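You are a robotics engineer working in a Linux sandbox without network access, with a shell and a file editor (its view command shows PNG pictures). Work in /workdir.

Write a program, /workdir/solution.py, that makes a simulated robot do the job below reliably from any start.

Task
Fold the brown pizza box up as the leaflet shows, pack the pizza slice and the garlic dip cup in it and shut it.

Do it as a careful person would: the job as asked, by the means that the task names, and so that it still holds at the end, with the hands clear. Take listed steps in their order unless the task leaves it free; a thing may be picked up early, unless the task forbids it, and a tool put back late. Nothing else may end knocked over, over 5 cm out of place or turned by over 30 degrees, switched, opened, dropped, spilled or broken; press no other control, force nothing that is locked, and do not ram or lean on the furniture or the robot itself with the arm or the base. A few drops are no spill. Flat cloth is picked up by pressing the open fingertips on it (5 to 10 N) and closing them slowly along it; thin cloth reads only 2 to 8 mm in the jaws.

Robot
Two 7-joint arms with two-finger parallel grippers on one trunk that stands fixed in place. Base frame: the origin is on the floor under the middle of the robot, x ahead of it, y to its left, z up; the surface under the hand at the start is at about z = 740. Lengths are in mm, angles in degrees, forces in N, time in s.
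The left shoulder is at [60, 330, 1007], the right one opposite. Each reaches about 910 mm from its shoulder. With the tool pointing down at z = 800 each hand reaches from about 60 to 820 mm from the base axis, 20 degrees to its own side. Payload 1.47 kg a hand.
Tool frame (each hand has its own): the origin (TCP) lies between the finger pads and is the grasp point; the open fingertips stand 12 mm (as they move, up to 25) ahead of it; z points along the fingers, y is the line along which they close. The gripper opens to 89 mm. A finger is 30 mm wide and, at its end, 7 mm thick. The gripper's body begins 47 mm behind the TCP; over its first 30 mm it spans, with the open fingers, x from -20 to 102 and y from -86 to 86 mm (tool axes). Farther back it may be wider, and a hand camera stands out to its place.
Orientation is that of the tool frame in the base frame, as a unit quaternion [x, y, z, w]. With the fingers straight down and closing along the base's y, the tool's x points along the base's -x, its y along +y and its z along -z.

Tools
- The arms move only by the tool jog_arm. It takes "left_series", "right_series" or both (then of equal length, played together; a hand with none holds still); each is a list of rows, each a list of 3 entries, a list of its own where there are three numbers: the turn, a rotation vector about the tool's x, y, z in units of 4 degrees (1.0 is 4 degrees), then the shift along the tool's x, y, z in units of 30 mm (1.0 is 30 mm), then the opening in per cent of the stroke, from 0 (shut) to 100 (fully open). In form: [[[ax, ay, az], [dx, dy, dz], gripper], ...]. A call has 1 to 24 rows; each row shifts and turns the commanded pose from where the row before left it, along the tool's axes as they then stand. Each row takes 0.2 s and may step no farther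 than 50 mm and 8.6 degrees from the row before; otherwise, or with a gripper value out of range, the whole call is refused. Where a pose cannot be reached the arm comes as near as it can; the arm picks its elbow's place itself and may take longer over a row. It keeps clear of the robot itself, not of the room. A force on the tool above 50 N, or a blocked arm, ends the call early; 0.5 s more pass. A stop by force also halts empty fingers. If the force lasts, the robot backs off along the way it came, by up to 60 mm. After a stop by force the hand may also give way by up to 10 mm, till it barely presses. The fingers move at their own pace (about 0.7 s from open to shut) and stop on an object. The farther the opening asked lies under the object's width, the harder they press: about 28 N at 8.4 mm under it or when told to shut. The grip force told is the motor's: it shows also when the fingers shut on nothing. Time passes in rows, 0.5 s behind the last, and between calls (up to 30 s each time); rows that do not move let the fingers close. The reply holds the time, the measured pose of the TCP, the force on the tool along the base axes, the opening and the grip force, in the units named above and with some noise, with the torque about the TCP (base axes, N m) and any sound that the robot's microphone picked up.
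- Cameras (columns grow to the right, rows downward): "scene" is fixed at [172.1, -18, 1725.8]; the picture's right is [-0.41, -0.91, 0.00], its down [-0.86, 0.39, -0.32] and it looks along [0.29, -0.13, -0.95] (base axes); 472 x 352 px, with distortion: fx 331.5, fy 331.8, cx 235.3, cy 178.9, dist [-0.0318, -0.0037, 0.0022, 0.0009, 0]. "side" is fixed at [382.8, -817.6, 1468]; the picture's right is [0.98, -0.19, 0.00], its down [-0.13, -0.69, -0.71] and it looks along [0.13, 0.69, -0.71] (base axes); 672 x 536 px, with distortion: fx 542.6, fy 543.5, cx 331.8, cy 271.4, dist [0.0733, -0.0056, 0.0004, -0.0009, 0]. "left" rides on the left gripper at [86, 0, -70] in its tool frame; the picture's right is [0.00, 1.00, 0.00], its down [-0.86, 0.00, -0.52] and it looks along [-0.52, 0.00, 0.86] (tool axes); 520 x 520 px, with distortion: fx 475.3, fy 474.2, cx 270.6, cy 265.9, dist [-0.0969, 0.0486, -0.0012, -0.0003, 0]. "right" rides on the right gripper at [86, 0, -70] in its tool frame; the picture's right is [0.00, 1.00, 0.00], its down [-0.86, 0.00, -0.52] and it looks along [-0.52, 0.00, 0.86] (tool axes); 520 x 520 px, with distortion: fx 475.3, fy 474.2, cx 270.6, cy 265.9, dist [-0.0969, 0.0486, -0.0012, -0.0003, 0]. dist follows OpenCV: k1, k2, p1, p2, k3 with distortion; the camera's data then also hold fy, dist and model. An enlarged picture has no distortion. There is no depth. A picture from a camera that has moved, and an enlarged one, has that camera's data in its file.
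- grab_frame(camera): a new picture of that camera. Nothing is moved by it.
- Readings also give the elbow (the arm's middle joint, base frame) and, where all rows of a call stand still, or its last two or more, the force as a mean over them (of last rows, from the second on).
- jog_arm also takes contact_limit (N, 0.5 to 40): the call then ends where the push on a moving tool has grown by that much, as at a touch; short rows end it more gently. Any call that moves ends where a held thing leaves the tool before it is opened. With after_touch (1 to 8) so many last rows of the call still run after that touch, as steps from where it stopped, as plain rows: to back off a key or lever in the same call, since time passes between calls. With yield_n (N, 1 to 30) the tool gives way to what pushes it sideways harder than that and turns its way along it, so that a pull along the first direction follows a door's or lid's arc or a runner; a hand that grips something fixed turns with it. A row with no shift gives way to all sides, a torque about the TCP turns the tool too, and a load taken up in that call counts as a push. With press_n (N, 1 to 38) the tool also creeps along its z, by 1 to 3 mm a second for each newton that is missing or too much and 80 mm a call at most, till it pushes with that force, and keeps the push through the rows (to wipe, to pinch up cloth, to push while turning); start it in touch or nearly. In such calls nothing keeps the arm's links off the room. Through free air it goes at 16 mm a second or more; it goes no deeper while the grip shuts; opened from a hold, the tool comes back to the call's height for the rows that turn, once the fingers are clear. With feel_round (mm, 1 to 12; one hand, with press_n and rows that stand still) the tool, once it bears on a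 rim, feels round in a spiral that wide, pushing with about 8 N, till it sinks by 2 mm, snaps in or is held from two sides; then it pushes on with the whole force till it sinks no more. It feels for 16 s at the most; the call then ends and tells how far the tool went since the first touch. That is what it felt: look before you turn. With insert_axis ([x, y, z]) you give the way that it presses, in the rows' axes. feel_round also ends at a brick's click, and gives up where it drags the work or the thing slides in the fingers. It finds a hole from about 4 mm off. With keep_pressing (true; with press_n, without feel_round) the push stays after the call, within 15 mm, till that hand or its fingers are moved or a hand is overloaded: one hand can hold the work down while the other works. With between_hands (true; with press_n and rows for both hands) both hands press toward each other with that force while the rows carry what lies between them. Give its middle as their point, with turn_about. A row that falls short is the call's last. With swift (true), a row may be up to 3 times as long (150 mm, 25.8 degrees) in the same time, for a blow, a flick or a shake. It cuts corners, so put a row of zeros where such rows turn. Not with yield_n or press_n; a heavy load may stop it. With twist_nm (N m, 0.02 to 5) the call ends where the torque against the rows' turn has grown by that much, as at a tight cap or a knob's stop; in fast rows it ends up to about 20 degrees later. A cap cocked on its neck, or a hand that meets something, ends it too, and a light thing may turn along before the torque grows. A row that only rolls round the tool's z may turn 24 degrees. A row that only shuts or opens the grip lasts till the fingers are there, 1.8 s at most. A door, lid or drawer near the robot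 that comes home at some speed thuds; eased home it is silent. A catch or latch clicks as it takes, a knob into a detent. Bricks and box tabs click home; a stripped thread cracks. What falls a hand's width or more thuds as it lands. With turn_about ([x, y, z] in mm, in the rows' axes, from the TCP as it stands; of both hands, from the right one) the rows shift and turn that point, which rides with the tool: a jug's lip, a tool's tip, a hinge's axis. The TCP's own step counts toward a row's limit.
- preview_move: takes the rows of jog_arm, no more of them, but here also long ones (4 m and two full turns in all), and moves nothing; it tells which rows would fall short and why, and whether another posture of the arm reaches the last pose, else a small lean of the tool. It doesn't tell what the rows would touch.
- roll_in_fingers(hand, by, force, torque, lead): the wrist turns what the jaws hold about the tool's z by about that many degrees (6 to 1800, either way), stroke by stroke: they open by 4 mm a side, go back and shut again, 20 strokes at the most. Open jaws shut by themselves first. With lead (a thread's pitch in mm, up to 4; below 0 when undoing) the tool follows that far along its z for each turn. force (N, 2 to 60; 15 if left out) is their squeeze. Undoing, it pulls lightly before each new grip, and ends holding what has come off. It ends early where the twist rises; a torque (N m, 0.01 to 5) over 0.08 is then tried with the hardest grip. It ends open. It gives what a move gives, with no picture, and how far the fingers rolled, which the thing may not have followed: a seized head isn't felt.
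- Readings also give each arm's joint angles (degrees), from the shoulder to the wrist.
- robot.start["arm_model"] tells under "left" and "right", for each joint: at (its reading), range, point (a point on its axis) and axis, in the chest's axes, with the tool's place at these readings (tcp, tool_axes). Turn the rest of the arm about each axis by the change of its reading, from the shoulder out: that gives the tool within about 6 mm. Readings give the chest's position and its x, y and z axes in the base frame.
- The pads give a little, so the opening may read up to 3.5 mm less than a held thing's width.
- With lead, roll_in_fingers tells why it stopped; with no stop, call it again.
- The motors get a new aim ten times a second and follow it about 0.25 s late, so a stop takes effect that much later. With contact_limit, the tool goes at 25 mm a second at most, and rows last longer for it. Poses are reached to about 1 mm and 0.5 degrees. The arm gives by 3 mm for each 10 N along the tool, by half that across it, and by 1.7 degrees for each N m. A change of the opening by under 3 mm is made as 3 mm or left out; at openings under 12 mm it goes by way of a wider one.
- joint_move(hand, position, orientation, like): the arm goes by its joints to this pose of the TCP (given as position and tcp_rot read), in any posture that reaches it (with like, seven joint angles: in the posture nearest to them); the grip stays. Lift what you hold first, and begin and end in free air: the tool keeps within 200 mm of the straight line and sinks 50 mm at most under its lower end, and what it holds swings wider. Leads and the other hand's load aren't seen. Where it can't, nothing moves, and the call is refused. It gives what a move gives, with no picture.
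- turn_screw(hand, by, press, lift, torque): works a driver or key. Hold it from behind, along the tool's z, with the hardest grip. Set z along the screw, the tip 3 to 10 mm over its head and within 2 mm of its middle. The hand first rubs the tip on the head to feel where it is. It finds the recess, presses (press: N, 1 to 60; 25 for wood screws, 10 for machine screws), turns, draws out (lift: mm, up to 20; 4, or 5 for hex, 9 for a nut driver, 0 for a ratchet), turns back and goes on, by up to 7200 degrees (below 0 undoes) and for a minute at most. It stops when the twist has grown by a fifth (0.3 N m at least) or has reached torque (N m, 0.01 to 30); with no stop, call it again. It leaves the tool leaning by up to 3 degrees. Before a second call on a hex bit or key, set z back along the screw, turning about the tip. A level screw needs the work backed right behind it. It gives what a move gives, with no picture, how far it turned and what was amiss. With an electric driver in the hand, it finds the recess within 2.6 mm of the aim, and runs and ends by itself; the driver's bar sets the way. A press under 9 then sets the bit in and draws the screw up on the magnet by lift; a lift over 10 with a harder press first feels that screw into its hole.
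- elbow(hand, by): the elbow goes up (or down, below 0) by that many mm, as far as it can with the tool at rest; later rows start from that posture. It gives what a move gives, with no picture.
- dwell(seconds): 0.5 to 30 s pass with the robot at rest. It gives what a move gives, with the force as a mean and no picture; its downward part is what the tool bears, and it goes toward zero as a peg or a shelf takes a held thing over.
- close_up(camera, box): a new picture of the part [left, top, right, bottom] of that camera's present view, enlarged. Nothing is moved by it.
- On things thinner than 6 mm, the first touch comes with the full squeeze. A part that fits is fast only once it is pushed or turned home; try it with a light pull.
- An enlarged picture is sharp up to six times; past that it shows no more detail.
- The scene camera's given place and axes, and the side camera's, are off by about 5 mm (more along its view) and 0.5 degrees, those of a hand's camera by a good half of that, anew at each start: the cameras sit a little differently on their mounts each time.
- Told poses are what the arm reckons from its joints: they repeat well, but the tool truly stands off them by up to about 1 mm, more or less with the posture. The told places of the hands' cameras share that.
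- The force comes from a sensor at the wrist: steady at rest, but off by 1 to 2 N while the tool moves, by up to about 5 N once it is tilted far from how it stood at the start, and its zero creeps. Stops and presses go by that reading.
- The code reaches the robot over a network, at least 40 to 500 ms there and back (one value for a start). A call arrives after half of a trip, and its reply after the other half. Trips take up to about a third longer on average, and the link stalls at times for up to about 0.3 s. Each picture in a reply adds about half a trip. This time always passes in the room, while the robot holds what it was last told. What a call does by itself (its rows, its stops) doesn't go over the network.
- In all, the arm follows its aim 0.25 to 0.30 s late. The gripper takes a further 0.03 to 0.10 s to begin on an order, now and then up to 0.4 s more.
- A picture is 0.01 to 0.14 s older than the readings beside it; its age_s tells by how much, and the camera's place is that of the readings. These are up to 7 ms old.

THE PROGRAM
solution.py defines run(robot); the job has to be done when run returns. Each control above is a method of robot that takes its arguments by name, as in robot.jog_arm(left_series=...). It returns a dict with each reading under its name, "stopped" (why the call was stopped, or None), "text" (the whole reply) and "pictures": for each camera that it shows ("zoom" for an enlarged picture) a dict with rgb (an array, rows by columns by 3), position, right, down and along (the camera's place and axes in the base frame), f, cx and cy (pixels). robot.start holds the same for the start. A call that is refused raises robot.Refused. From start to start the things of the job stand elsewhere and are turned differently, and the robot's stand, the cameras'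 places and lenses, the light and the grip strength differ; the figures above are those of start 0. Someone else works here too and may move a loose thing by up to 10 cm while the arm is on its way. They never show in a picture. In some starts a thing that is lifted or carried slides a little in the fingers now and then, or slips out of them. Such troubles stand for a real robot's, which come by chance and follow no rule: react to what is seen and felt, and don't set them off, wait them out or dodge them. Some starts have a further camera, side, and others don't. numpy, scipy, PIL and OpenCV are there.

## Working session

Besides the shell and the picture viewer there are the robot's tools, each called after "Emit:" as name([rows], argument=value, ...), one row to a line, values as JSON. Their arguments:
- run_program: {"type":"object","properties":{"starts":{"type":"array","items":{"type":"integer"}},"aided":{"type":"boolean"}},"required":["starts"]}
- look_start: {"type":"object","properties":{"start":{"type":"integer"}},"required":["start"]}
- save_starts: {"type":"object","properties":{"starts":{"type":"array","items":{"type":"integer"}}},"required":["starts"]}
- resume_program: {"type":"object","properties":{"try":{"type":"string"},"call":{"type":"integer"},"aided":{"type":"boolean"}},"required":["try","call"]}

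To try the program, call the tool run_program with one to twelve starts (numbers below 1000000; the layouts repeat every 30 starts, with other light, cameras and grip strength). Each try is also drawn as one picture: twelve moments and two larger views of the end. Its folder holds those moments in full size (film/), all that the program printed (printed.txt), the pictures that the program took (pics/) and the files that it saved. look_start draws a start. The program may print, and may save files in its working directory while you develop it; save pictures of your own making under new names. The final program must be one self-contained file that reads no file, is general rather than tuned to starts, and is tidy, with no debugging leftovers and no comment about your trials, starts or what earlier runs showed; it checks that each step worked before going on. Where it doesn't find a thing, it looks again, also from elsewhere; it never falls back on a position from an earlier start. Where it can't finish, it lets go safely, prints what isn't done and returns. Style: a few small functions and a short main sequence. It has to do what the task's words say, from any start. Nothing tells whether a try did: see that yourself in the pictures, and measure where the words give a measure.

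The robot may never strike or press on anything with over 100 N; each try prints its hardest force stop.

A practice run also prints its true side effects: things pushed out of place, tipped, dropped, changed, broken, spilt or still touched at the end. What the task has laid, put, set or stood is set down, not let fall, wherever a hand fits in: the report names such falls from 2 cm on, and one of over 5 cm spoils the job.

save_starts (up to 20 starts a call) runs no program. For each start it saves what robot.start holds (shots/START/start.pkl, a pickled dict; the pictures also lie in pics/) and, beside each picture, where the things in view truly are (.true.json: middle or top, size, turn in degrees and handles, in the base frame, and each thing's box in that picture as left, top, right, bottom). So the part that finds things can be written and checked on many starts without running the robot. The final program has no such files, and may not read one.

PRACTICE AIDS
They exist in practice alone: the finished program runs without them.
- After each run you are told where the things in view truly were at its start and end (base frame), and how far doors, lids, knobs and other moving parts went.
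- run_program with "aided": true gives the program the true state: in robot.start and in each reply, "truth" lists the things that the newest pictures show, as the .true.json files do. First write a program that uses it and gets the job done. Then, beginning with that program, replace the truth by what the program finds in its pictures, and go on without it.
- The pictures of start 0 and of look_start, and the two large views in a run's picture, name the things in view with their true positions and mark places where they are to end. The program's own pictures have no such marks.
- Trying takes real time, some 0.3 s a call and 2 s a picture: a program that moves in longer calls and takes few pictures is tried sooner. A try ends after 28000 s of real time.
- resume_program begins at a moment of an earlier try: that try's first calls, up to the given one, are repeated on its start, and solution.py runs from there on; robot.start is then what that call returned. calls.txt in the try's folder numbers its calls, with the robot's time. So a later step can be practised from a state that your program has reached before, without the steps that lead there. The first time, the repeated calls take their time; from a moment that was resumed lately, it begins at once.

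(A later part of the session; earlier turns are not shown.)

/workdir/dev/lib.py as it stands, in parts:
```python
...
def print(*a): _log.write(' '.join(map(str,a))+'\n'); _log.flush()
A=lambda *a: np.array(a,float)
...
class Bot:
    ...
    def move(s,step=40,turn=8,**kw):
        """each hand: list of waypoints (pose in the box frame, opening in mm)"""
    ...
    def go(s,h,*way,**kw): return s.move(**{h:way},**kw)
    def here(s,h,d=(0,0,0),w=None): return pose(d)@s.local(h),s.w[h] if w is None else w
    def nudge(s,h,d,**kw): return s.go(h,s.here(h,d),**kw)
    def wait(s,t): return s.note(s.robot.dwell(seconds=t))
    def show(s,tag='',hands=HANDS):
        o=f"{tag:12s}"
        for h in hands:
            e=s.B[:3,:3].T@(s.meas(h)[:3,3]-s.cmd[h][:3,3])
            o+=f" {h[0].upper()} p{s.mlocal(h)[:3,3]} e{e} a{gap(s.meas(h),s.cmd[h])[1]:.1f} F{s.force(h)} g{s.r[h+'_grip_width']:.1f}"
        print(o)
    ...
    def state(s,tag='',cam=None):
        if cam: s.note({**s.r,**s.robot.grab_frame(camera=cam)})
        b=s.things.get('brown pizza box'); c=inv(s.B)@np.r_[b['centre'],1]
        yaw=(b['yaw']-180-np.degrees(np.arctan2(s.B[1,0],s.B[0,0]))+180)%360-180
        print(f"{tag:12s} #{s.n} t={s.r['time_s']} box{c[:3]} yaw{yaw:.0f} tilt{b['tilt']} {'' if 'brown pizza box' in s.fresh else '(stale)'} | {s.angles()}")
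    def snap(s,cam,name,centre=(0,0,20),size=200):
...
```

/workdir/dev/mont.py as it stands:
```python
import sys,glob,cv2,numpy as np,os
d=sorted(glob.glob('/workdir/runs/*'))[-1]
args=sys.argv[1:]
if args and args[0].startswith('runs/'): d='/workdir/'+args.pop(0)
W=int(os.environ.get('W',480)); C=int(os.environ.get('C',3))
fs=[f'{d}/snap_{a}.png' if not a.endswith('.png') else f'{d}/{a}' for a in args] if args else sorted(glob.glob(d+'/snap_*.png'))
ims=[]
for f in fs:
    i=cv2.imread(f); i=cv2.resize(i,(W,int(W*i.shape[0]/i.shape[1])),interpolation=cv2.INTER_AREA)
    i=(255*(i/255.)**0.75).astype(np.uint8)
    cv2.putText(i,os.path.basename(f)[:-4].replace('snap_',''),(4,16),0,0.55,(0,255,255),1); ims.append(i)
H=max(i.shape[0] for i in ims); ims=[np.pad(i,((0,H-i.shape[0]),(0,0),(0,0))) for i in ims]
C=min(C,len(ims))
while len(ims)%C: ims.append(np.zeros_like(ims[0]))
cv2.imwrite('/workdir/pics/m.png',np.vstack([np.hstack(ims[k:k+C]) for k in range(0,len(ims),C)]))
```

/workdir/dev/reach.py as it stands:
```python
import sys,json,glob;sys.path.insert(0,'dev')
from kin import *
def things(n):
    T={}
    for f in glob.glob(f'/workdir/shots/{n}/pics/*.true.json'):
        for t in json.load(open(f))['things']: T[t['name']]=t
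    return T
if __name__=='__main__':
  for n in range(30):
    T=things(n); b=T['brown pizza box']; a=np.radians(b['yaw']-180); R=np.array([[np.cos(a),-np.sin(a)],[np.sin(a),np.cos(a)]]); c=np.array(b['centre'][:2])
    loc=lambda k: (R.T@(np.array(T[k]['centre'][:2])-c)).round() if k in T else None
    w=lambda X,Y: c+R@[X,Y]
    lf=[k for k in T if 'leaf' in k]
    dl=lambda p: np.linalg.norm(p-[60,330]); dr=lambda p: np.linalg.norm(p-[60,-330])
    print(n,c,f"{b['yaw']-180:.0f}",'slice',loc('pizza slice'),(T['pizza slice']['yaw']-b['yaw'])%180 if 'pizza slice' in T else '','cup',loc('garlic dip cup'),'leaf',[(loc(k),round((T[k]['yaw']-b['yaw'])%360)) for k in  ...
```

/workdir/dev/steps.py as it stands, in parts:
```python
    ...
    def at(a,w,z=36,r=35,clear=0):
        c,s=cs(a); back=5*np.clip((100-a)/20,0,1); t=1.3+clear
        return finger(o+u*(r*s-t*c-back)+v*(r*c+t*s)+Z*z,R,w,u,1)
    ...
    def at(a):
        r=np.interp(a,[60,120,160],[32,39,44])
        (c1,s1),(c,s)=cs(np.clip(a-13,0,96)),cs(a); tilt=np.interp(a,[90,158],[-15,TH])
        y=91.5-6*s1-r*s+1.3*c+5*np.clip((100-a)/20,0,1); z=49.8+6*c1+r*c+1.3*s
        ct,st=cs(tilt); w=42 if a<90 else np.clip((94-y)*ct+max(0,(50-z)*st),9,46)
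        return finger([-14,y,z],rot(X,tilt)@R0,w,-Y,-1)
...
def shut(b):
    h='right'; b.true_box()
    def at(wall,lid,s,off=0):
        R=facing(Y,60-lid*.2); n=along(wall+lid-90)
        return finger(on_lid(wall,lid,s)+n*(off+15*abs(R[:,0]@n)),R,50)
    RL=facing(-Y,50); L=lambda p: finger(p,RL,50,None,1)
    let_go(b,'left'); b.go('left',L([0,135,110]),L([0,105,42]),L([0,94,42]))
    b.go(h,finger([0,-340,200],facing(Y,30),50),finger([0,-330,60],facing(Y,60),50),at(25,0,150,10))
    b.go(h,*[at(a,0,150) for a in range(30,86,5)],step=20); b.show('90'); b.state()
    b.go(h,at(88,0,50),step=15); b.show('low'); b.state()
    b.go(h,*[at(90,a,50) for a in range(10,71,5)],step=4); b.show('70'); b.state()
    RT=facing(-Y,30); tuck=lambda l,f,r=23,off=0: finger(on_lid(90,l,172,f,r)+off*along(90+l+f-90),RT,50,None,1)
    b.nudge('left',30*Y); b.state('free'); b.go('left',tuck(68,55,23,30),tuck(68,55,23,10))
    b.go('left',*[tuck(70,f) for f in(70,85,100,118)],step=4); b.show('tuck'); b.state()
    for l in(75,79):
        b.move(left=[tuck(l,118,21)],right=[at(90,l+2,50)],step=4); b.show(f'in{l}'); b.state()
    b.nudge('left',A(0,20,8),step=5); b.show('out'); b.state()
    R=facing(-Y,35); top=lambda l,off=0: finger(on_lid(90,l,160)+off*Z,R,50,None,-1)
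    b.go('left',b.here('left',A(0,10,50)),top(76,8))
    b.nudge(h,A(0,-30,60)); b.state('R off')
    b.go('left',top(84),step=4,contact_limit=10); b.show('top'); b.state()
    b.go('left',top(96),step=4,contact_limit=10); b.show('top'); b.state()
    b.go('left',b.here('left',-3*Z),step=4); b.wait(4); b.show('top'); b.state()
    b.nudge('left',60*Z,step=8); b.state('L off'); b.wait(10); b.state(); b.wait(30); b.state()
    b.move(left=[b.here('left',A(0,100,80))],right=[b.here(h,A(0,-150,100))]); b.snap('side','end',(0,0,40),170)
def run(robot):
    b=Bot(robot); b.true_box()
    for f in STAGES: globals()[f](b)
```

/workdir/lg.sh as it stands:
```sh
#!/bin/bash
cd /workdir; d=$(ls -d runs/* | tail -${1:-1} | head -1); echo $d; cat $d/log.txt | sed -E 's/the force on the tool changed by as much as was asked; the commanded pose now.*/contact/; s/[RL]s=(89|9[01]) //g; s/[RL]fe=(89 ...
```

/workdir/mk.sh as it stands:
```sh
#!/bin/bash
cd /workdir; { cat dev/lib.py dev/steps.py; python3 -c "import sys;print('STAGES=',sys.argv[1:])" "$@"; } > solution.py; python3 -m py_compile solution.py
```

Emit:
resume_program(try="032_start1", call=195, aided=true)

```text
start 1: the program ran to its end; ended at 525 s after 45 calls; force stops 0; side effects: none; picture: runs/037_start1/film.png
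truly, at the start (base frame, mm): brown pizza box middle [450.0, -114.0, 741.0], turned 177.0 degrees; pizza slice middle [629.0, 47.0, 750.0], turned 40.0 degrees; brown pizza box inside top [449.0, -116.0, 743.0], turned 177.0 degrees; garlic dip cup middle [530.0, 166.0, 752.0], turned -55.0 degrees; brown pizza box back wall middle [443.0, -229.0, 741.0], turned to -0.0 degrees (shut 90.0, open 0.0); brown pizza box inner wall middle [459.0, 56.0, 741.0], turned to 0.0 degrees (shut 90.0, open 0.0); brown pizza box right side middle [339.0, -108.0, 741.0], turned to 0.0 degrees (shut 90.0, open 0.0); brown pizza box right back ear middle [333.0, -223.0, 741.0], turned to 0.0 degrees (shut 90.0, open 0.0); brown pizza box wall top middle [457.0, 29.0, 741.0], turned to -0.0 degrees (shut 90.0, open 0.0); brown pizza box left side middle [560.0, -120.0, 741.0], turned to 0.0 degrees (shut 90.0, open 0.0); brown pizza box left back ear middle [554.0, -235.0, 741.0], turned to 0.0 degrees (shut 90.0, open 0.0); brown pizza box front wall middle [456.0, 2.0, 741.0], turned to -0.0 degrees (shut 90.0, open 0.0); brown pizza box right front ear middle [345.0, 9.0, 741.0], turned to -0.0 degrees (shut 90.0, open 0.0); brown pizza box lid middle [437.0, -340.0, 741.0], turned to 0.0 degrees (shut 90.0, open 0.0); brown pizza box right lid wing middle [337.0, -338.0, 741.0], turned to 0.0 degrees (shut 90.0, open 0.0); brown pizza box left front ear middle [566.0, -2.0, 741.0], turned to -0.0 degrees (shut 90.0, open 0.0)
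truly, at the end (base frame, mm): brown pizza box middle [448.0, -109.0, 741.0], turned 178.0 degrees; pizza slice middle [629.0, 47.0, 750.0], turned 40.0 degrees; brown pizza box inside top [448.0, -110.0, 743.0], turned 178.0 degrees; garlic dip cup middle [530.0, 166.0, 752.0], turned -55.0 degrees; brown pizza box lid flap middle [445.0, -184.0, 964.0], turned to 13.0 degrees (shut 90.0, open 0.0); brown pizza box lid middle [444.0, -212.0, 863.0], turned to 53.3 degrees (shut 90.0, open 0.0); brown pizza box wall top middle [451.0, -20.0, 790.0], turned to 84.3 degrees (shut 90.0, open 0.0); brown pizza box front wall middle [451.0, -17.0, 766.0], turned to 89.4 degrees (shut 90.0, open 0.0); brown pizza box inner wall middle [451.0, -24.0, 767.0], turned to 94.8 degrees (shut 90.0, open 0.0); brown pizza box right lid wing middle [364.0, -190.0, 861.0], turned to 93.5 degrees (shut 90.0, open 0.0); brown pizza box right front ear middle [394.0, -18.0, 765.0], turned to 89.6 degrees (shut 90.0, open 0.0); brown pizza box left lid wing middle [525.0, -196.0, 861.0], turned to 93.6 degrees (shut 90.0, open 0.0); brown pizza box back wall middle [444.0, -216.0, 760.0], turned to 49.6 degrees (shut 90.0, open 0.0); brown pizza box left side middle [534.0, -112.0, 766.0], turned to 91.0 degrees (shut 90.0, open 0.0); brown pizza box right side middle [361.0, -105.0, 766.0], turned to 90.4 degrees (shut 90.0, open 0.0); brown pizza box right back ear middle [385.0, -195.0, 765.0], turned to 88.3 degrees (shut 90.0, open 0.0)
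truly, parts that move: brown pizza box back wall turns from 90 (shut) to 0 (open) degrees: -0 at the start, -0.2 to 90.5 on the way, 49.6 at the end; brown pizza box inner wall turns from 90 (shut) to 0 (open) degrees: 0 at the start, 0 to 94.9 on the way, 94.8 at the end; brown pizza box right side turns from 90 (shut) to 0 (open) degrees: 0 at the start, 0 to 90.4 on the way, 90.4 at the end; brown pizza box right back ear turns from 90 (shut) to 0 (open) degrees: 0 at the start, 0 to 90.1 on the way, 88.3 at the end; brown pizza box wall top turns from 90 (shut) to 0 (open) degrees: -0 at the start, -0 to 84.3 on the way, 84.3 at the end; brown pizza box left side turns from 90 (shut) to 0 (open) degrees: 0 at the start, 0 to 91 on the way, 91 at the end; brown pizza box left back ear turns from 90 (shut) to 0 (open) degrees: 0 at the start, 0 to 90.1 on the way, 89.4 at the end; brown pizza box front wall turns from 90 (shut) to 0 (open) degrees: -0 at the start, -0 to 90.5 on the way, 89.4 at the end
```

```bash
cd /workdir; ./lg.sh | sed -E 's/ e\[[^]]*\] a[0-9.]+//g' | tail -n +24; W=500 C=2 python3 dev/mont.py
```

```text
70 L p[ 0. 121.8 45.1] F[-0.1 3.2 0.3] g49.7 R p[ -0.2 -63.9 90.8] F[ 0.3 -2.4 1.4] g48.7
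 #28 t=453.6 box[-0.1 2. 1. ] yaw0 tilt0 | Rbe=90 Lbe=90 bw=90 lid=67 Rw=94 Lw=94 fl=55
free #29 t=455.4 box[-0.1 2. 1. ] yaw0 tilt0 | Rbe=90 Lbe=90 bw=90 lid=67 Rw=94 Lw=94 fl=55
tuck L p[-0. 94.3 97.5] F[0.6 3.2 0.6] g49.7 R p[ 0.3 -64.3 90.4] F[-0.1 -2.5 1.6] g49.2
 #31 t=460.3 box[ 0.1 -1. 1. ] yaw0 tilt0 | Rbe=89 Lbe=90 bw=87 lid=73 Rw=94 Lw=94 fl=110
in75 L p[-0.2 97.1 84.3] F[ 0.9 2.4 -0.5] g49.7 R p[ 0.3 -61.2 87.8] F[-1.1 -2.3 5.4] g49.2
 #32 t=461.9 box[ 0.1 -1. 1. ] yaw0 tilt0 | Rbe=90 Lbe=90 bw=89 lid=76 Rw=94 Lw=94 fl=112
in79 L p[-0.3 98.1 72.9] F[0.6 3.3 0.7] g49.7 R p[ 0.2 -60. 85.1] F[-1.1 -2.9 4.7] g49.2
 #33 t=463.3 box[ 0.1 -1. 1. ] yaw0 tilt0 | Rbe=90 Lbe=90 bw=89 lid=80 Rw=94 Lw=94 fl=113
out L p[ -0.1 117.3 80.7] F[ 0. -0.3 0.3] g49.7 R p[ 0.1 -59.3 85.2] F[-0.3 -1.4 4.4] g49.2
 #34 t=465.3 box[ 0.1 -1. 1. ] yaw0 tilt0 | Rbe=90 Lbe=90 bw=90 lid=79 Rw=94 Lw=94 fl=95
R off #36 t=468.2 box[-0. 0. 1.] yaw0 tilt0 | Rbe=89 Lbe=89 bw=87 lid=77 Rw=94 Lw=94 fl=67
top L p[ 0.2 69.1 94.2] F[0.1 0.2 1.1] g49.7 R p[ 0. -88.7 143.1] F[ 0.2 0.2 -0.4] g48.7
 #37 t=470.7 box[ 0.1 -1. 1. ] yaw0 tilt0 | Rbe=90 bw=90 lid=84 Rw=94 Lw=94 fl=55
top L p[ 0.4 68.1 81.9] F[-0.1 -0.4 2.3] g49.7 R p[ 0. -88.8 143.1] F[ 0.1 0.3 -0.4] g48.7
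 #38 t=472.9 box[ 0.1 -1. 1. ] yaw0 tilt0 | Rbe=90 bw=88 lid=91 Rw=94 Lw=94 fl=6
top L p[ 0.4 68.7 81.5] F[-1.3 -0.1 6.3] g49.9 R p[ -0.1 -88.8 143.2] F[ 0.1 0.2 -0.4] g48.7
 #40 t=478.6 box[ 0.1 -1. 1. ] yaw0 tilt0 | Rbe=90 bw=88 lid=90 Rw=94 Lw=94 fl=3
L off #41 t=481.1 box[0.9 1.1 1. ] yaw0 tilt0 | Rbe=89 Lbe=89 bw=85 lid=74 Rw=94 Lw=94 fl=12
 #42 t=491.8 box[0.9 1.1 1. ] yaw0 tilt0 | Rbe=89 Lbe=89 bw=85 lid=74 Rw=94 Lw=94 fl=12
 #43 t=522.6 box[0.9 1.1 1. ] yaw0 tilt0 | Rbe=89 Lbe=89 bw=85 lid=74 Rw=94 Lw=94 fl=12
end #45 t=524.5 box[0.8 4. 1. ] yaw1 tilt0 | Rbe=88 bw=50 lid=53 Rw=94 Lw=94 fl=13
```

```bash
cd /workdir; python3 - <<'E'
s=open('dev/steps.py').read()
a=s.index("    b.nudge(h,A(0,-30,60)); b.state('R off')"); e=s.index('def run(robot)')
s=s[:a]+'''    for l in(83,87,90):
        b.move(left=[top(l)],right=[at(90,l+2,50)],step=4); b.show(f'down{l}'); b.state()
    b.go('left',top(95),step=4,contact_limit=8); b.show('top'); b.state()
    b.go('left',b.here('left',-2*Z),step=4); b.wait(5); b.show('top'); b.state()
    b.nudge('left',30*Z,step=8); b.state('L off'); b.show(''); b.nudge(h,A(0,0,4)); b.state('R up'); b.show(''); b.nudge(h,A(0,-20,60)); b.state('R off');  b.wait(10); b.state(); b.wait(30); b.state()
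    b.move(left=[b.here('left',A(0,100,80))],right=[b.here(h,A(0,-150,100))]); b.snap('side','end',(0,0,40),170)
'''+s[e:]
open('dev/steps.py','w').write(s)
E
./mk.sh to_front back_wall shut
```

```text
(no output)
```

Emit:
resume_program(try="032_start1", call=195, aided=true)

```text
start 1: the program ran to its end; ended at 529 s after 48 calls; force stops 0; side effects: none; picture: runs/038_start1/film.png
truly, at the start (base frame, mm): brown pizza box middle [450.0, -114.0, 741.0], turned 177.0 degrees; pizza slice middle [629.0, 47.0, 750.0], turned 40.0 degrees; brown pizza box inside top [449.0, -116.0, 743.0], turned 177.0 degrees; garlic dip cup middle [530.0, 166.0, 752.0], turned -55.0 degrees; brown pizza box back wall middle [443.0, -229.0, 741.0], turned to -0.0 degrees (shut 90.0, open 0.0); brown pizza box inner wall middle [459.0, 56.0, 741.0], turned to 0.0 degrees (shut 90.0, open 0.0); brown pizza box right side middle [339.0, -108.0, 741.0], turned to 0.0 degrees (shut 90.0, open 0.0); brown pizza box right back ear middle [333.0, -223.0, 741.0], turned to 0.0 degrees (shut 90.0, open 0.0); brown pizza box wall top middle [457.0, 29.0, 741.0], turned to -0.0 degrees (shut 90.0, open 0.0); brown pizza box left side middle [560.0, -120.0, 741.0], turned to 0.0 degrees (shut 90.0, open 0.0); brown pizza box left back ear middle [554.0, -235.0, 741.0], turned to 0.0 degrees (shut 90.0, open 0.0); brown pizza box front wall middle [456.0, 2.0, 741.0], turned to -0.0 degrees (shut 90.0, open 0.0); brown pizza box right front ear middle [345.0, 9.0, 741.0], turned to -0.0 degrees (shut 90.0, open 0.0); brown pizza box lid middle [437.0, -340.0, 741.0], turned to 0.0 degrees (shut 90.0, open 0.0); brown pizza box right lid wing middle [337.0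, -338.0, 741.0], turned to 0.0 degrees (shut 90.0, open 0.0); brown pizza box left front ear middle [566.0, -2.0, 741.0], turned to -0.0 degrees (shut 90.0, open 0.0)
truly, at the end (base frame, mm): brown pizza box middle [447.0, -112.0, 741.0], turned 178.0 degrees; pizza slice middle [629.0, 47.0, 750.0], turned 40.0 degrees; brown pizza box inside top [447.0, -114.0, 743.0], turned 178.0 degrees; garlic dip cup middle [530.0, 166.0, 752.0], turned -55.0 degrees; brown pizza box wall top middle [450.0, -24.0, 790.0], turned to 84.3 degrees (shut 90.0, open 0.0); brown pizza box front wall middle [451.0, -20.0, 766.0], turned to 89.4 degrees (shut 90.0, open 0.0); brown pizza box inner wall middle [450.0, -28.0, 767.0], turned to 94.8 degrees (shut 90.0, open 0.0); brown pizza box lid flap middle [450.0, -32.0, 763.0], turned to 85.1 degrees (shut 90.0, open 0.0); brown pizza box right front ear middle [393.0, -21.0, 765.0], turned to 89.6 degrees (shut 90.0, open 0.0); brown pizza box lid middle [446.0, -119.0, 786.0], turned to 94.6 degrees (shut 90.0, open 0.0); brown pizza box left side middle [533.0, -116.0, 766.0], turned to 91.0 degrees (shut 90.0, open 0.0); brown pizza box left lid wing middle [527.0, -120.0, 767.0], turned to 93.6 degrees (shut 90.0, open 0.0); brown pizza box right side middle [360.0, -109.0, 766.0], turned to 90.4 degrees (shut 90.0, open 0.0); brown pizza box right lid wing middle [366.0, -113.0, 767.0], turned to 93.6 degrees (shut 90.0, open 0.0); brown pizza box back wall middle [443.0, -205.0, 766.0], turned to 87.5 degrees (shut 90.0, open 0.0); brown pizza box right back ear middle [384.0, -198.0, 765.0], turned to 89.4 degrees (shut 90.0, open 0.0)
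truly, parts that move: brown pizza box back wall turns from 90 (shut) to 0 (open) degrees: -0 at the start, -0.2 to 90.5 on the way, 87.5 at the end; brown pizza box inner wall turns from 90 (shut) to 0 (open) degrees: 0 at the start, 0 to 94.9 on the way, 94.8 at the end; brown pizza box right side turns from 90 (shut) to 0 (open) degrees: 0 at the start, 0 to 90.4 on the way, 90.4 at the end; brown pizza box right back ear turns from 90 (shut) to 0 (open) degrees: 0 at the start, 0 to 90.1 on the way, 89.4 at the end; brown pizza box wall top turns from 90 (shut) to 0 (open) degrees: -0 at the start, -0 to 84.3 on the way, 84.3 at the end; brown pizza box left side turns from 90 (shut) to 0 (open) degrees: 0 at the start, 0 to 91 on the way, 91 at the end; brown pizza box left back ear turns from 90 (shut) to 0 (open) degrees: 0 at the start, 0 to 90.1 on the way, 89.5 at the end; brown pizza box front wall turns from 90 (shut) to 0 (open) degrees: -0 at the start, -0 to 90.5 on the way, 89.4 at the end
```

```bash
cd /workdir; ./lg.sh | sed -E 's/ e\[[^]]*\] a[0-9.]+//g' | tail -n +31; W=600 C=2 python3 dev/mont.py
```

```text
in79 L p[-0.3 98. 73.7] F[ 0.6 3. -0.1] g50.4 R p[ 0.2 -59.6 85. ] F[-0.9 -2.3 4.6] g50.4
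 #33 t=463.1 box[ 0.1 -1. 1. ] yaw1 tilt0 | Rbe=90 Lbe=90 bw=90 lid=80 Rw=94 Lw=94 fl=115
out L p[ -0.2 117. 82.6] F[-0.2 -0.2 0.2] g50.4 R p[ 0.2 -59.1 85. ] F[-0.1 -1.2 4.3] g50.4
 #34 t=464.9 box[ 0.1 -1. 1. ] yaw1 tilt0 | Rbe=90 Lbe=90 bw=90 lid=79 Rw=94 Lw=94 fl=96
down83 L p[ 0.5 68.7 97. ] F[-0.1 -0. 0.3] g50.4 R p[ 0.3 -57.8 81.4] F[-0.7 -0.5 3.1] g50.4
 #36 t=469.6 box[ 0.1 -1. 1. ] yaw1 tilt0 | Rbe=90 Lbe=90 bw=90 lid=84 Rw=94 Lw=94 fl=94
down87 L p[ 0.2 69.2 85.9] F[ 0.2 -0.1 0.1] g50.4 R p[ 0.4 -56.8 78.8] F[-0.1 -0.1 2.7] g50.4
 #37 t=471.0 box[-0. 0. 1.] yaw1 tilt0 | Rbe=90 Lbe=90 bw=90 lid=89 Rw=94 Lw=94 fl=91
down90 L p[ 0.7 69.8 78. ] F[0.1 0. 0.3] g50.4 R p[ -0.1 -55.6 77.2] F[ 0. -0.6 2.8] g50.4
 #38 t=472.4 box[-0. 0. 1.] yaw1 tilt0 | Rbe=90 Lbe=90 bw=90 lid=91 Rw=94 Lw=94 fl=89
top L p[ 0.2 69.1 71.9] F[ 0.5 -0.6 2. ] g49.7 R p[ -0.7 -55.1 76.4] F[-0.1 0.1 -0.2] g49.9
 #39 t=474.2 box[-0.1 1. 1. ] yaw1 tilt0 | Rbe=89 Lbe=90 bw=88 lid=95 Rw=94 Lw=94 fl=85
top L p[ 0.3 69.3 71.8] F[-0.5 -1.2 4.5] g49.7 R p[ -0.6 -55.2 76.5] F[-0. 0.2 -0.1] g49.9
 #41 t=481.0 box[-0.1 1. 1. ] yaw1 tilt0 | Rbe=89 Lbe=90 bw=88 lid=95 Rw=94 Lw=94 fl=85
L off #42 t=482.6 box[-0.1 1. 1. ] yaw1 tilt0 | Rbe=89 Lbe=90 bw=88 lid=95 Rw=94 Lw=94 fl=85
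 L p[ 0.3 70.4 98.6] F[ 0. -0.1 0. ] g49.7 R p[ -0.6 -55.2 76.5] F[-0. 0.1 -0.1] g49.9
R up #43 t=483.6 box[-0.1 1. 1. ] yaw1 tilt0 | Rbe=89 Lbe=90 bw=88 lid=95 Rw=94 Lw=94 fl=85
 L p[ 0.5 70.3 98.7] F[0.2 0.1 0.1] g49.7 R p[ -0.8 -55.2 80.1] F[ 0.1 0. -0.2] g49.9
R off #44 t=484.8 box[-0.1 1. 1. ] yaw1 tilt0 | Rbe=89 Lbe=90 bw=88 lid=95 Rw=94 Lw=94 fl=85
 #45 t=495.6 box[-0.1 1. 1. ] yaw1 tilt0 | Rbe=89 Lbe=90 bw=88 lid=95 Rw=94 Lw=94 fl=85
 #46 t=526.3 box[-0.1 1. 1. ] yaw1 tilt0 | Rbe=89 Lbe=90 bw=88 lid=95 Rw=94 Lw=94 fl=85
end #48 t=528.3 box[-0.1 1. 1. ] yaw1 tilt0 | Rbe=89 bw=88 lid=95 Rw=94 Lw=94 fl=85
```

```bash
cd /workdir; cp dev/steps.py dev/steps_v1.py; cp dev/lib.py dev/lib_v1.py; ./mk.sh sides front_ears front_wall roll back_ears wings flap to_front back_wall shut; nproc; time (seq 0 29 | xargs -P 8 -n 1 python3 dev/mock.py 2>&1 | sort -k2 -n | sed -E 's/ +/ /g' | cut -c1-420); python3 - <<'E'
import sys;sys.path.insert(0,'dev')
from reach import *
print([things(n)['brown pizza box']['centre'][2] for n in range(30)])
names={}
for n in range(30):
    for k,t in things(n).items():
        if 'brown' not in k: names.setdefault(k,[]).append(n)
print(names)
E
```

```text
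2
 ~~~~~~~~~^^^^^^
 ~~~~~~~~~^^^^^^
 ~~~~~~~~~^^^^^^
 ~~~~~~~~~~~~^^^
 ~~~~~~~~~~~~^^^
 ~~~~~~~~~~~~^^^
 ~~~~~~~~~~~~~~~~~~~~~~~~~~~~~~~~~~~~~~~~~~~~~^^^
 ~~~~~~~~~~~~~~~~~~~~~~~~~~~~~~~~~~~~~~~~~~~~~^^^
 ~~~~~~~~~~~~~~~~~~~~~~~~~~~~~~~~~~~~~~~~~~~~~^^^
 ~~~~~~~~^^^^^^^^^^^^^^^^^^^^^^^^^^^^^^^^^^^^^^^
 ~~~~~~~~^^^^^^^^^^^^^^^^^^^^^^^^^^^^^^^^^^^^^^^
 ~~~~~~~~^^^^^^^^^^^^^^^^^^^^^^^^^^^^^^^^^^^^^^^
 for f in STAGES: globals()[f](b)
 for f in STAGES: globals()[f](b)
 for f in STAGES: globals()[f](b)
 for sx in(-1,1): b.true_box(); fold_side(b,sx)
 for sx in(-1,1): b.true_box(); fold_side(b,sx)
 for sx in(-1,1): b.true_box(); fold_side(b,sx)
 if b.things['right side' if sx<0 else 'left side']['now']>149: break
 if b.things['right side' if sx<0 else 'left side']['now']>149: break
 if b.things['right side' if sx<0 else 'left side']['now']>149: break
 m=Mock(int(n)); runpy.run_path('/workdir/solution.py')['run'](m); print('start',n,'calls',m.n,'time',round(m.t),'close',clearance(m) if not os.environ.get('FAST') else '','short',m.short)
 m=Mock(int(n)); runpy.run_path('/workdir/solution.py')['run'](m); print('start',n,'calls',m.n,'time',round(m.t),'close',clearance(m) if not os.environ.get('FAST') else '','short',m.short)
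 m=Mock(int(n)); runpy.run_path('/workdir/solution.py')['run'](m); print('start',n,'calls',m.n,'time',round(m.t),'close',clearance(m) if not os.environ.get('FAST') else '','short',m.short)
 File "/workdir/dev/mock.py", line 61, in <module>
 File "/workdir/dev/mock.py", line 61, in <module>
 File "/workdir/dev/mock.py", line 61, in <module>
 File "/workdir/solution.py", line 165, in fold_side
 File "/workdir/solution.py", line 165, in fold_side
 File "/workdir/solution.py", line 165, in fold_side
 File "/workdir/solution.py", line 171, in sides
 File "/workdir/solution.py", line 171, in sides
 File "/workdir/solution.py", line 171, in sides
 File "/workdir/solution.py", line 287, in run
 File "/workdir/solution.py", line 287, in run
 File "/workdir/solution.py", line 287, in run
KeyError: 'left side'
KeyError: 'left side'
KeyError: 'right side'
Traceback (most recent call last):
Traceback (most recent call last):
Traceback (most recent call last):
start 0 calls 243 time 435 close {14: 15, 15: 13, 29: 15, 30: 7, 50: 12, 145: 11, 146: 1, 162: 3, 163: 5, 165: 5, 166: 6, 167: 14, 168: 13, 169: 11, 170: 10, 171: 7, 172: 7, 173: 4, 174: 4, 175: 9, 176: 6, 178: 1, 180: 10, 226: 2, 227: 2, 228: 1, 229: 2, 230: 14, 231: 1, 232: 2, 233: 0, 234: 2, 237: 1, 238: 2, 239: 3} short [(67, 'left short by 48 q=[ 26. 83. 24. 17. -0. 80. -96.]'), (68, 'left short by 3 q=[ 24. 80.
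start 1 calls 243 time 435 close {185: 14, 186: 4, 187: 4, 188: 2, 189: 3} short []
start 2 calls 244 time 442 close {188: 8, 189: 9, 227: 4, 228: 2, 229: 3, 230: 6, 231: 1, 232: 1, 233: 2, 234: 1, 235: 1, 236: 1, 238: 1, 240: 2} short [(145, 'left short by 36 q=[ 50. 82. 27. 19. 0. 45. -44.]'), (146, 'left short by 41 q=[ 50. 90. 29. 19. 0. 38. -49.]'), 147, 148, 149, 150, 151, 152, 195, 196, 197, 198, 200, 201, 202, 203, 204, 205, 206, 217, 218, 219, 220, 225, 226, 227, 228, 229, 230, 231, 232, 23
start 3 calls 244 time 441 close {188: 10, 189: 11} short [(145, 'left short by 30 q=[ 49. 78. 20. 27. 1. 37. -33.]'), (146, 'left short by 37 q=[ 48. 86. 22. 27. 0. 29. -36.]'), 147, 148, 149, 150, 151, 152, 195, 196, 197, 221, 222, 223, 224, 228, 229, 232, 233, 234, 239, 240, 243]
start 4 calls 243 time 438 close {185: 13, 186: 9, 187: 4, 188: 3, 189: 2} short []
start 5 calls 243 time 440 close {} short [(1, 'left short by 265 q=[-127. -114. 8. 90. 73. 171. 173.]'), (2, 'left short by 118 q=[-114. -43. 166. 99. 156. 17. 173.]'), 3, 4, 5, 6, 7, 8, 52, 53, 54, 55, 63, 64, 66, 67, 68, 70, 72, 73, 74, 75, 76, 77, 78, 79, 80, 81, 82, 83, 84, 85, 86, 89, 90, 91, 92, 93, 94, 95, 96, 97, 98, 99, 100, 101, 102, 103, 104, 105, 106, 108, 110, 112, 114, 121, 123, 124, 125, 126, 127, 128
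start 6 calls 243 time 437 close {9: 15, 185: 8, 186: 6, 187: 2, 188: 2, 189: 3, 190: 13} short []
start 7 calls 244 time 433 close {186: 15, 187: 11, 188: 5, 189: 7} short [(1, 'left short by 81 q=[-141. -114. 12. 121. 25. 172. 172.]'), (2, 'left short by 240 q=[-110. -114. 84. 151. 89. 172. 172.]'), 3, 4, 5, 6, 7, 8, 52, 53, 54, 72, 73, 74, 75, 76, 77, 78, 79, 80, 81, 82, 83, 84, 85, 86, 89, 90, 91, 92, 93, 94, 95, 96, 97, 98, 99, 100, 101, 102, 103, 104, 105, 106, 108, 110, 112, 114, 121]
start 8 calls 244 time 438 close {94: 14, 95: 10, 96: 15, 185: 11, 186: 4, 187: 2, 188: 2, 189: 1, 190: 10} short []
start 9 calls 243 time 439 close {9: 10, 15: 13, 16: 14, 29: 8, 30: 9, 50: 15, 185: 12, 186: 8, 187: 3, 188: 1, 189: 2} short [(67, 'left short by 20 q=[ 20. 87. 25. 9. -0. 81. -92.]'), (68, 'left short by 5 q=[ 17. 83. 25. 18. -0. 81. -93.]')]
start 11 calls 243 time 439 close {30: 15, 185: 11, 186: 6, 187: 2, 188: 2, 189: 2, 190: 15} short []
start 12 calls 243 time 436 close {185: 13, 186: 9, 187: 2, 188: 2, 189: 3} short [(210, 'right short by 28 q=[ 77. 77. -99. 80. -149. -90. 173.]'), (212, 'right short by 7 q=[ 75. 72. -98. 82. -148. -90. 173.]')]
start 14 calls 244 time 434 close {30: 15, 153: 1, 158: 11, 159: 8, 160: 3, 161: 4, 162: 1, 163: 2, 165: 2, 166: 1, 167: 3, 168: 9, 169: 9, 170: 6, 171: 1, 172: 2, 173: 2, 174: 2, 175: 2, 176: 2, 178: 1, 180: 1, 183: 14, 184: 10, 185: 7, 186: 4, 187: 2, 188: 1, 189: 1, 190: 5, 193: 9, 222: -24, 223: -10, 224: -39, 225: -35, 226: -74, 227: -72, 228: -70, 229: -64, 230: -63, 231: -82, 232: -77, 233: -81, 234: -83, 235:
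start 15 calls 243 time 434 close {186: 10, 187: 1, 188: 2, 189: 1} short []
start 16 calls 244 time 438 close {186: 8, 187: 3, 188: 0, 189: 2} short [(221, 'right short by 4 q=[ 130. -82. -145. 26. -0. 126. -139.]')]
start 17 calls 244 time 438 close {186: 5, 187: 2, 188: 1, 189: 2} short []
start 18 calls 243 time 438 close {29: 7, 30: 7, 50: 14, 185: 12, 186: 5, 187: 4, 188: 1, 189: 1} short [(67, 'left short by 70 q=[ 23. 77. 24. 30. 0. 72. -96.]'), (68, 'left short by 12 q=[ 26. 76. 25. 30. 0. 76. -94.]'), 70, 72, 153]
start 19 calls 243 time 438 close {186: 7, 187: 3, 188: 2, 189: 2} short [(210, 'right short by 38 q=[ 63. 61. -46. 49. 172. -93. -155.]'), (212, 'right short by 4 q=[ 53. 53. -36. 51. 172. -93. -156.]'), 214, 220]
start 20 calls 243 time 436 close {15: 15, 29: 14, 30: 15, 185: 11, 186: 7, 187: 3, 188: 3, 189: 3} short [(130, 'right short by 2 q=[ 64. -103. -94. 179. -90. 78. -8.]')]
start 21 calls 243 time 434 close {186: 14, 187: 9, 188: 2, 189: 7} short []
start 22 calls 243 time 439 close {9: 15, 29: 15, 185: 7, 186: 3, 187: 2, 188: 2, 189: 3, 190: 10} short []
start 23 calls 243 time 437 close {} short [(94, 'left short by 30 q=[ 173. -81. -93. 107. -100. 92. 99.]'), (95, 'left short by 52 q=[173. -81. -93. 106. -99. 96. 99.]'), 96, 97, 98, 99, 100, 101, 102, 103, 104, 145, 146, 147, 148, 149, 150, 151, 152, 194, 195, 196, 197, 199, 200, 201, 202, 203, 204, 205, 216, 217]
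start 24 calls 243 time 435 close {30: 15} short [(145, 'left short by 57 q=[ 168. -103. -80. 99. -95. 57. -11.]'), (146, 'left short by 73 q=[ 168. -113. -85. 94. -103. 56. -15.]'), 147, 148, 149, 150, 151, 152, 194]
start 25 calls 243 time 437 close {9: 13, 29: 11, 30: 11, 185: 12, 186: 7, 187: 2, 188: 2, 189: 2} short [(67, 'left short by 9 q=[ 27. 78. 25. 29. 0. 71. -83.]'), (68, 'left short by 4 q=[ 28. 79. 25. 26. 0. 72. -83.]'), 130, 131]
start 26 calls 243 time 434 close {186: 9, 187: 5, 188: 2, 189: 2} short []
start 27 calls 243 time 436 close {9: 14, 14: 11, 15: 6, 16: 8, 17: 10, 29: 13, 30: 14, 37: 11, 38: 13, 173: 14, 174: 15, 186: 13, 187: 9, 188: 2, 189: 1} short []
start 29 calls 244 time 439 close {94: 11, 95: 8, 96: 13, 97: 15, 185: 11, 186: 3, 187: 1, 188: 1, 189: 2, 190: 5} short [(221, 'right short by 12 q=[ -40. 84. 47. 29. 0. 112. -123.]'), (222, 'right short by 3 q=[ -38. 83. 49. 25. 0. 115. -120.]')]
[741.0, 741.0, 741.0, 741.0, 741.0, 741.0, 741.0, 741.0, 741.0, 741.0, 741.0, 741.0, 741.0, 741.0, 741.0, 741.0, 741.0, 741.0, 741.0, 741.0, 741.0, 741.0, 741.0, 741.0, 741.0, 741.0, 741.0, 741.0, 741.0, 741.0]
{'pizza slice': [0, 1, 2, 3, 4, 5, 6, 7, 8, 9, 10, 11, 12, 13, 14, 15, 16, 17, 18, 19, 20, 21, 22, 23, 24, 25, 26, 27, 28, 29], 'garlic dip cup': [0, 1, 2, 3, 4, 5, 6, 7, 8, 9, 10, 11, 12, 13, 14, 15, 16, 17, 18, 19, 20, 21, 22, 23, 24, 25, 26, 27, 28, 29], 'pizza box leaflet': [5, 7, 13, 15, 17, 24, 25]}
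real	1m54.771s
user	3m37.753s
sys	0m6.333s
```

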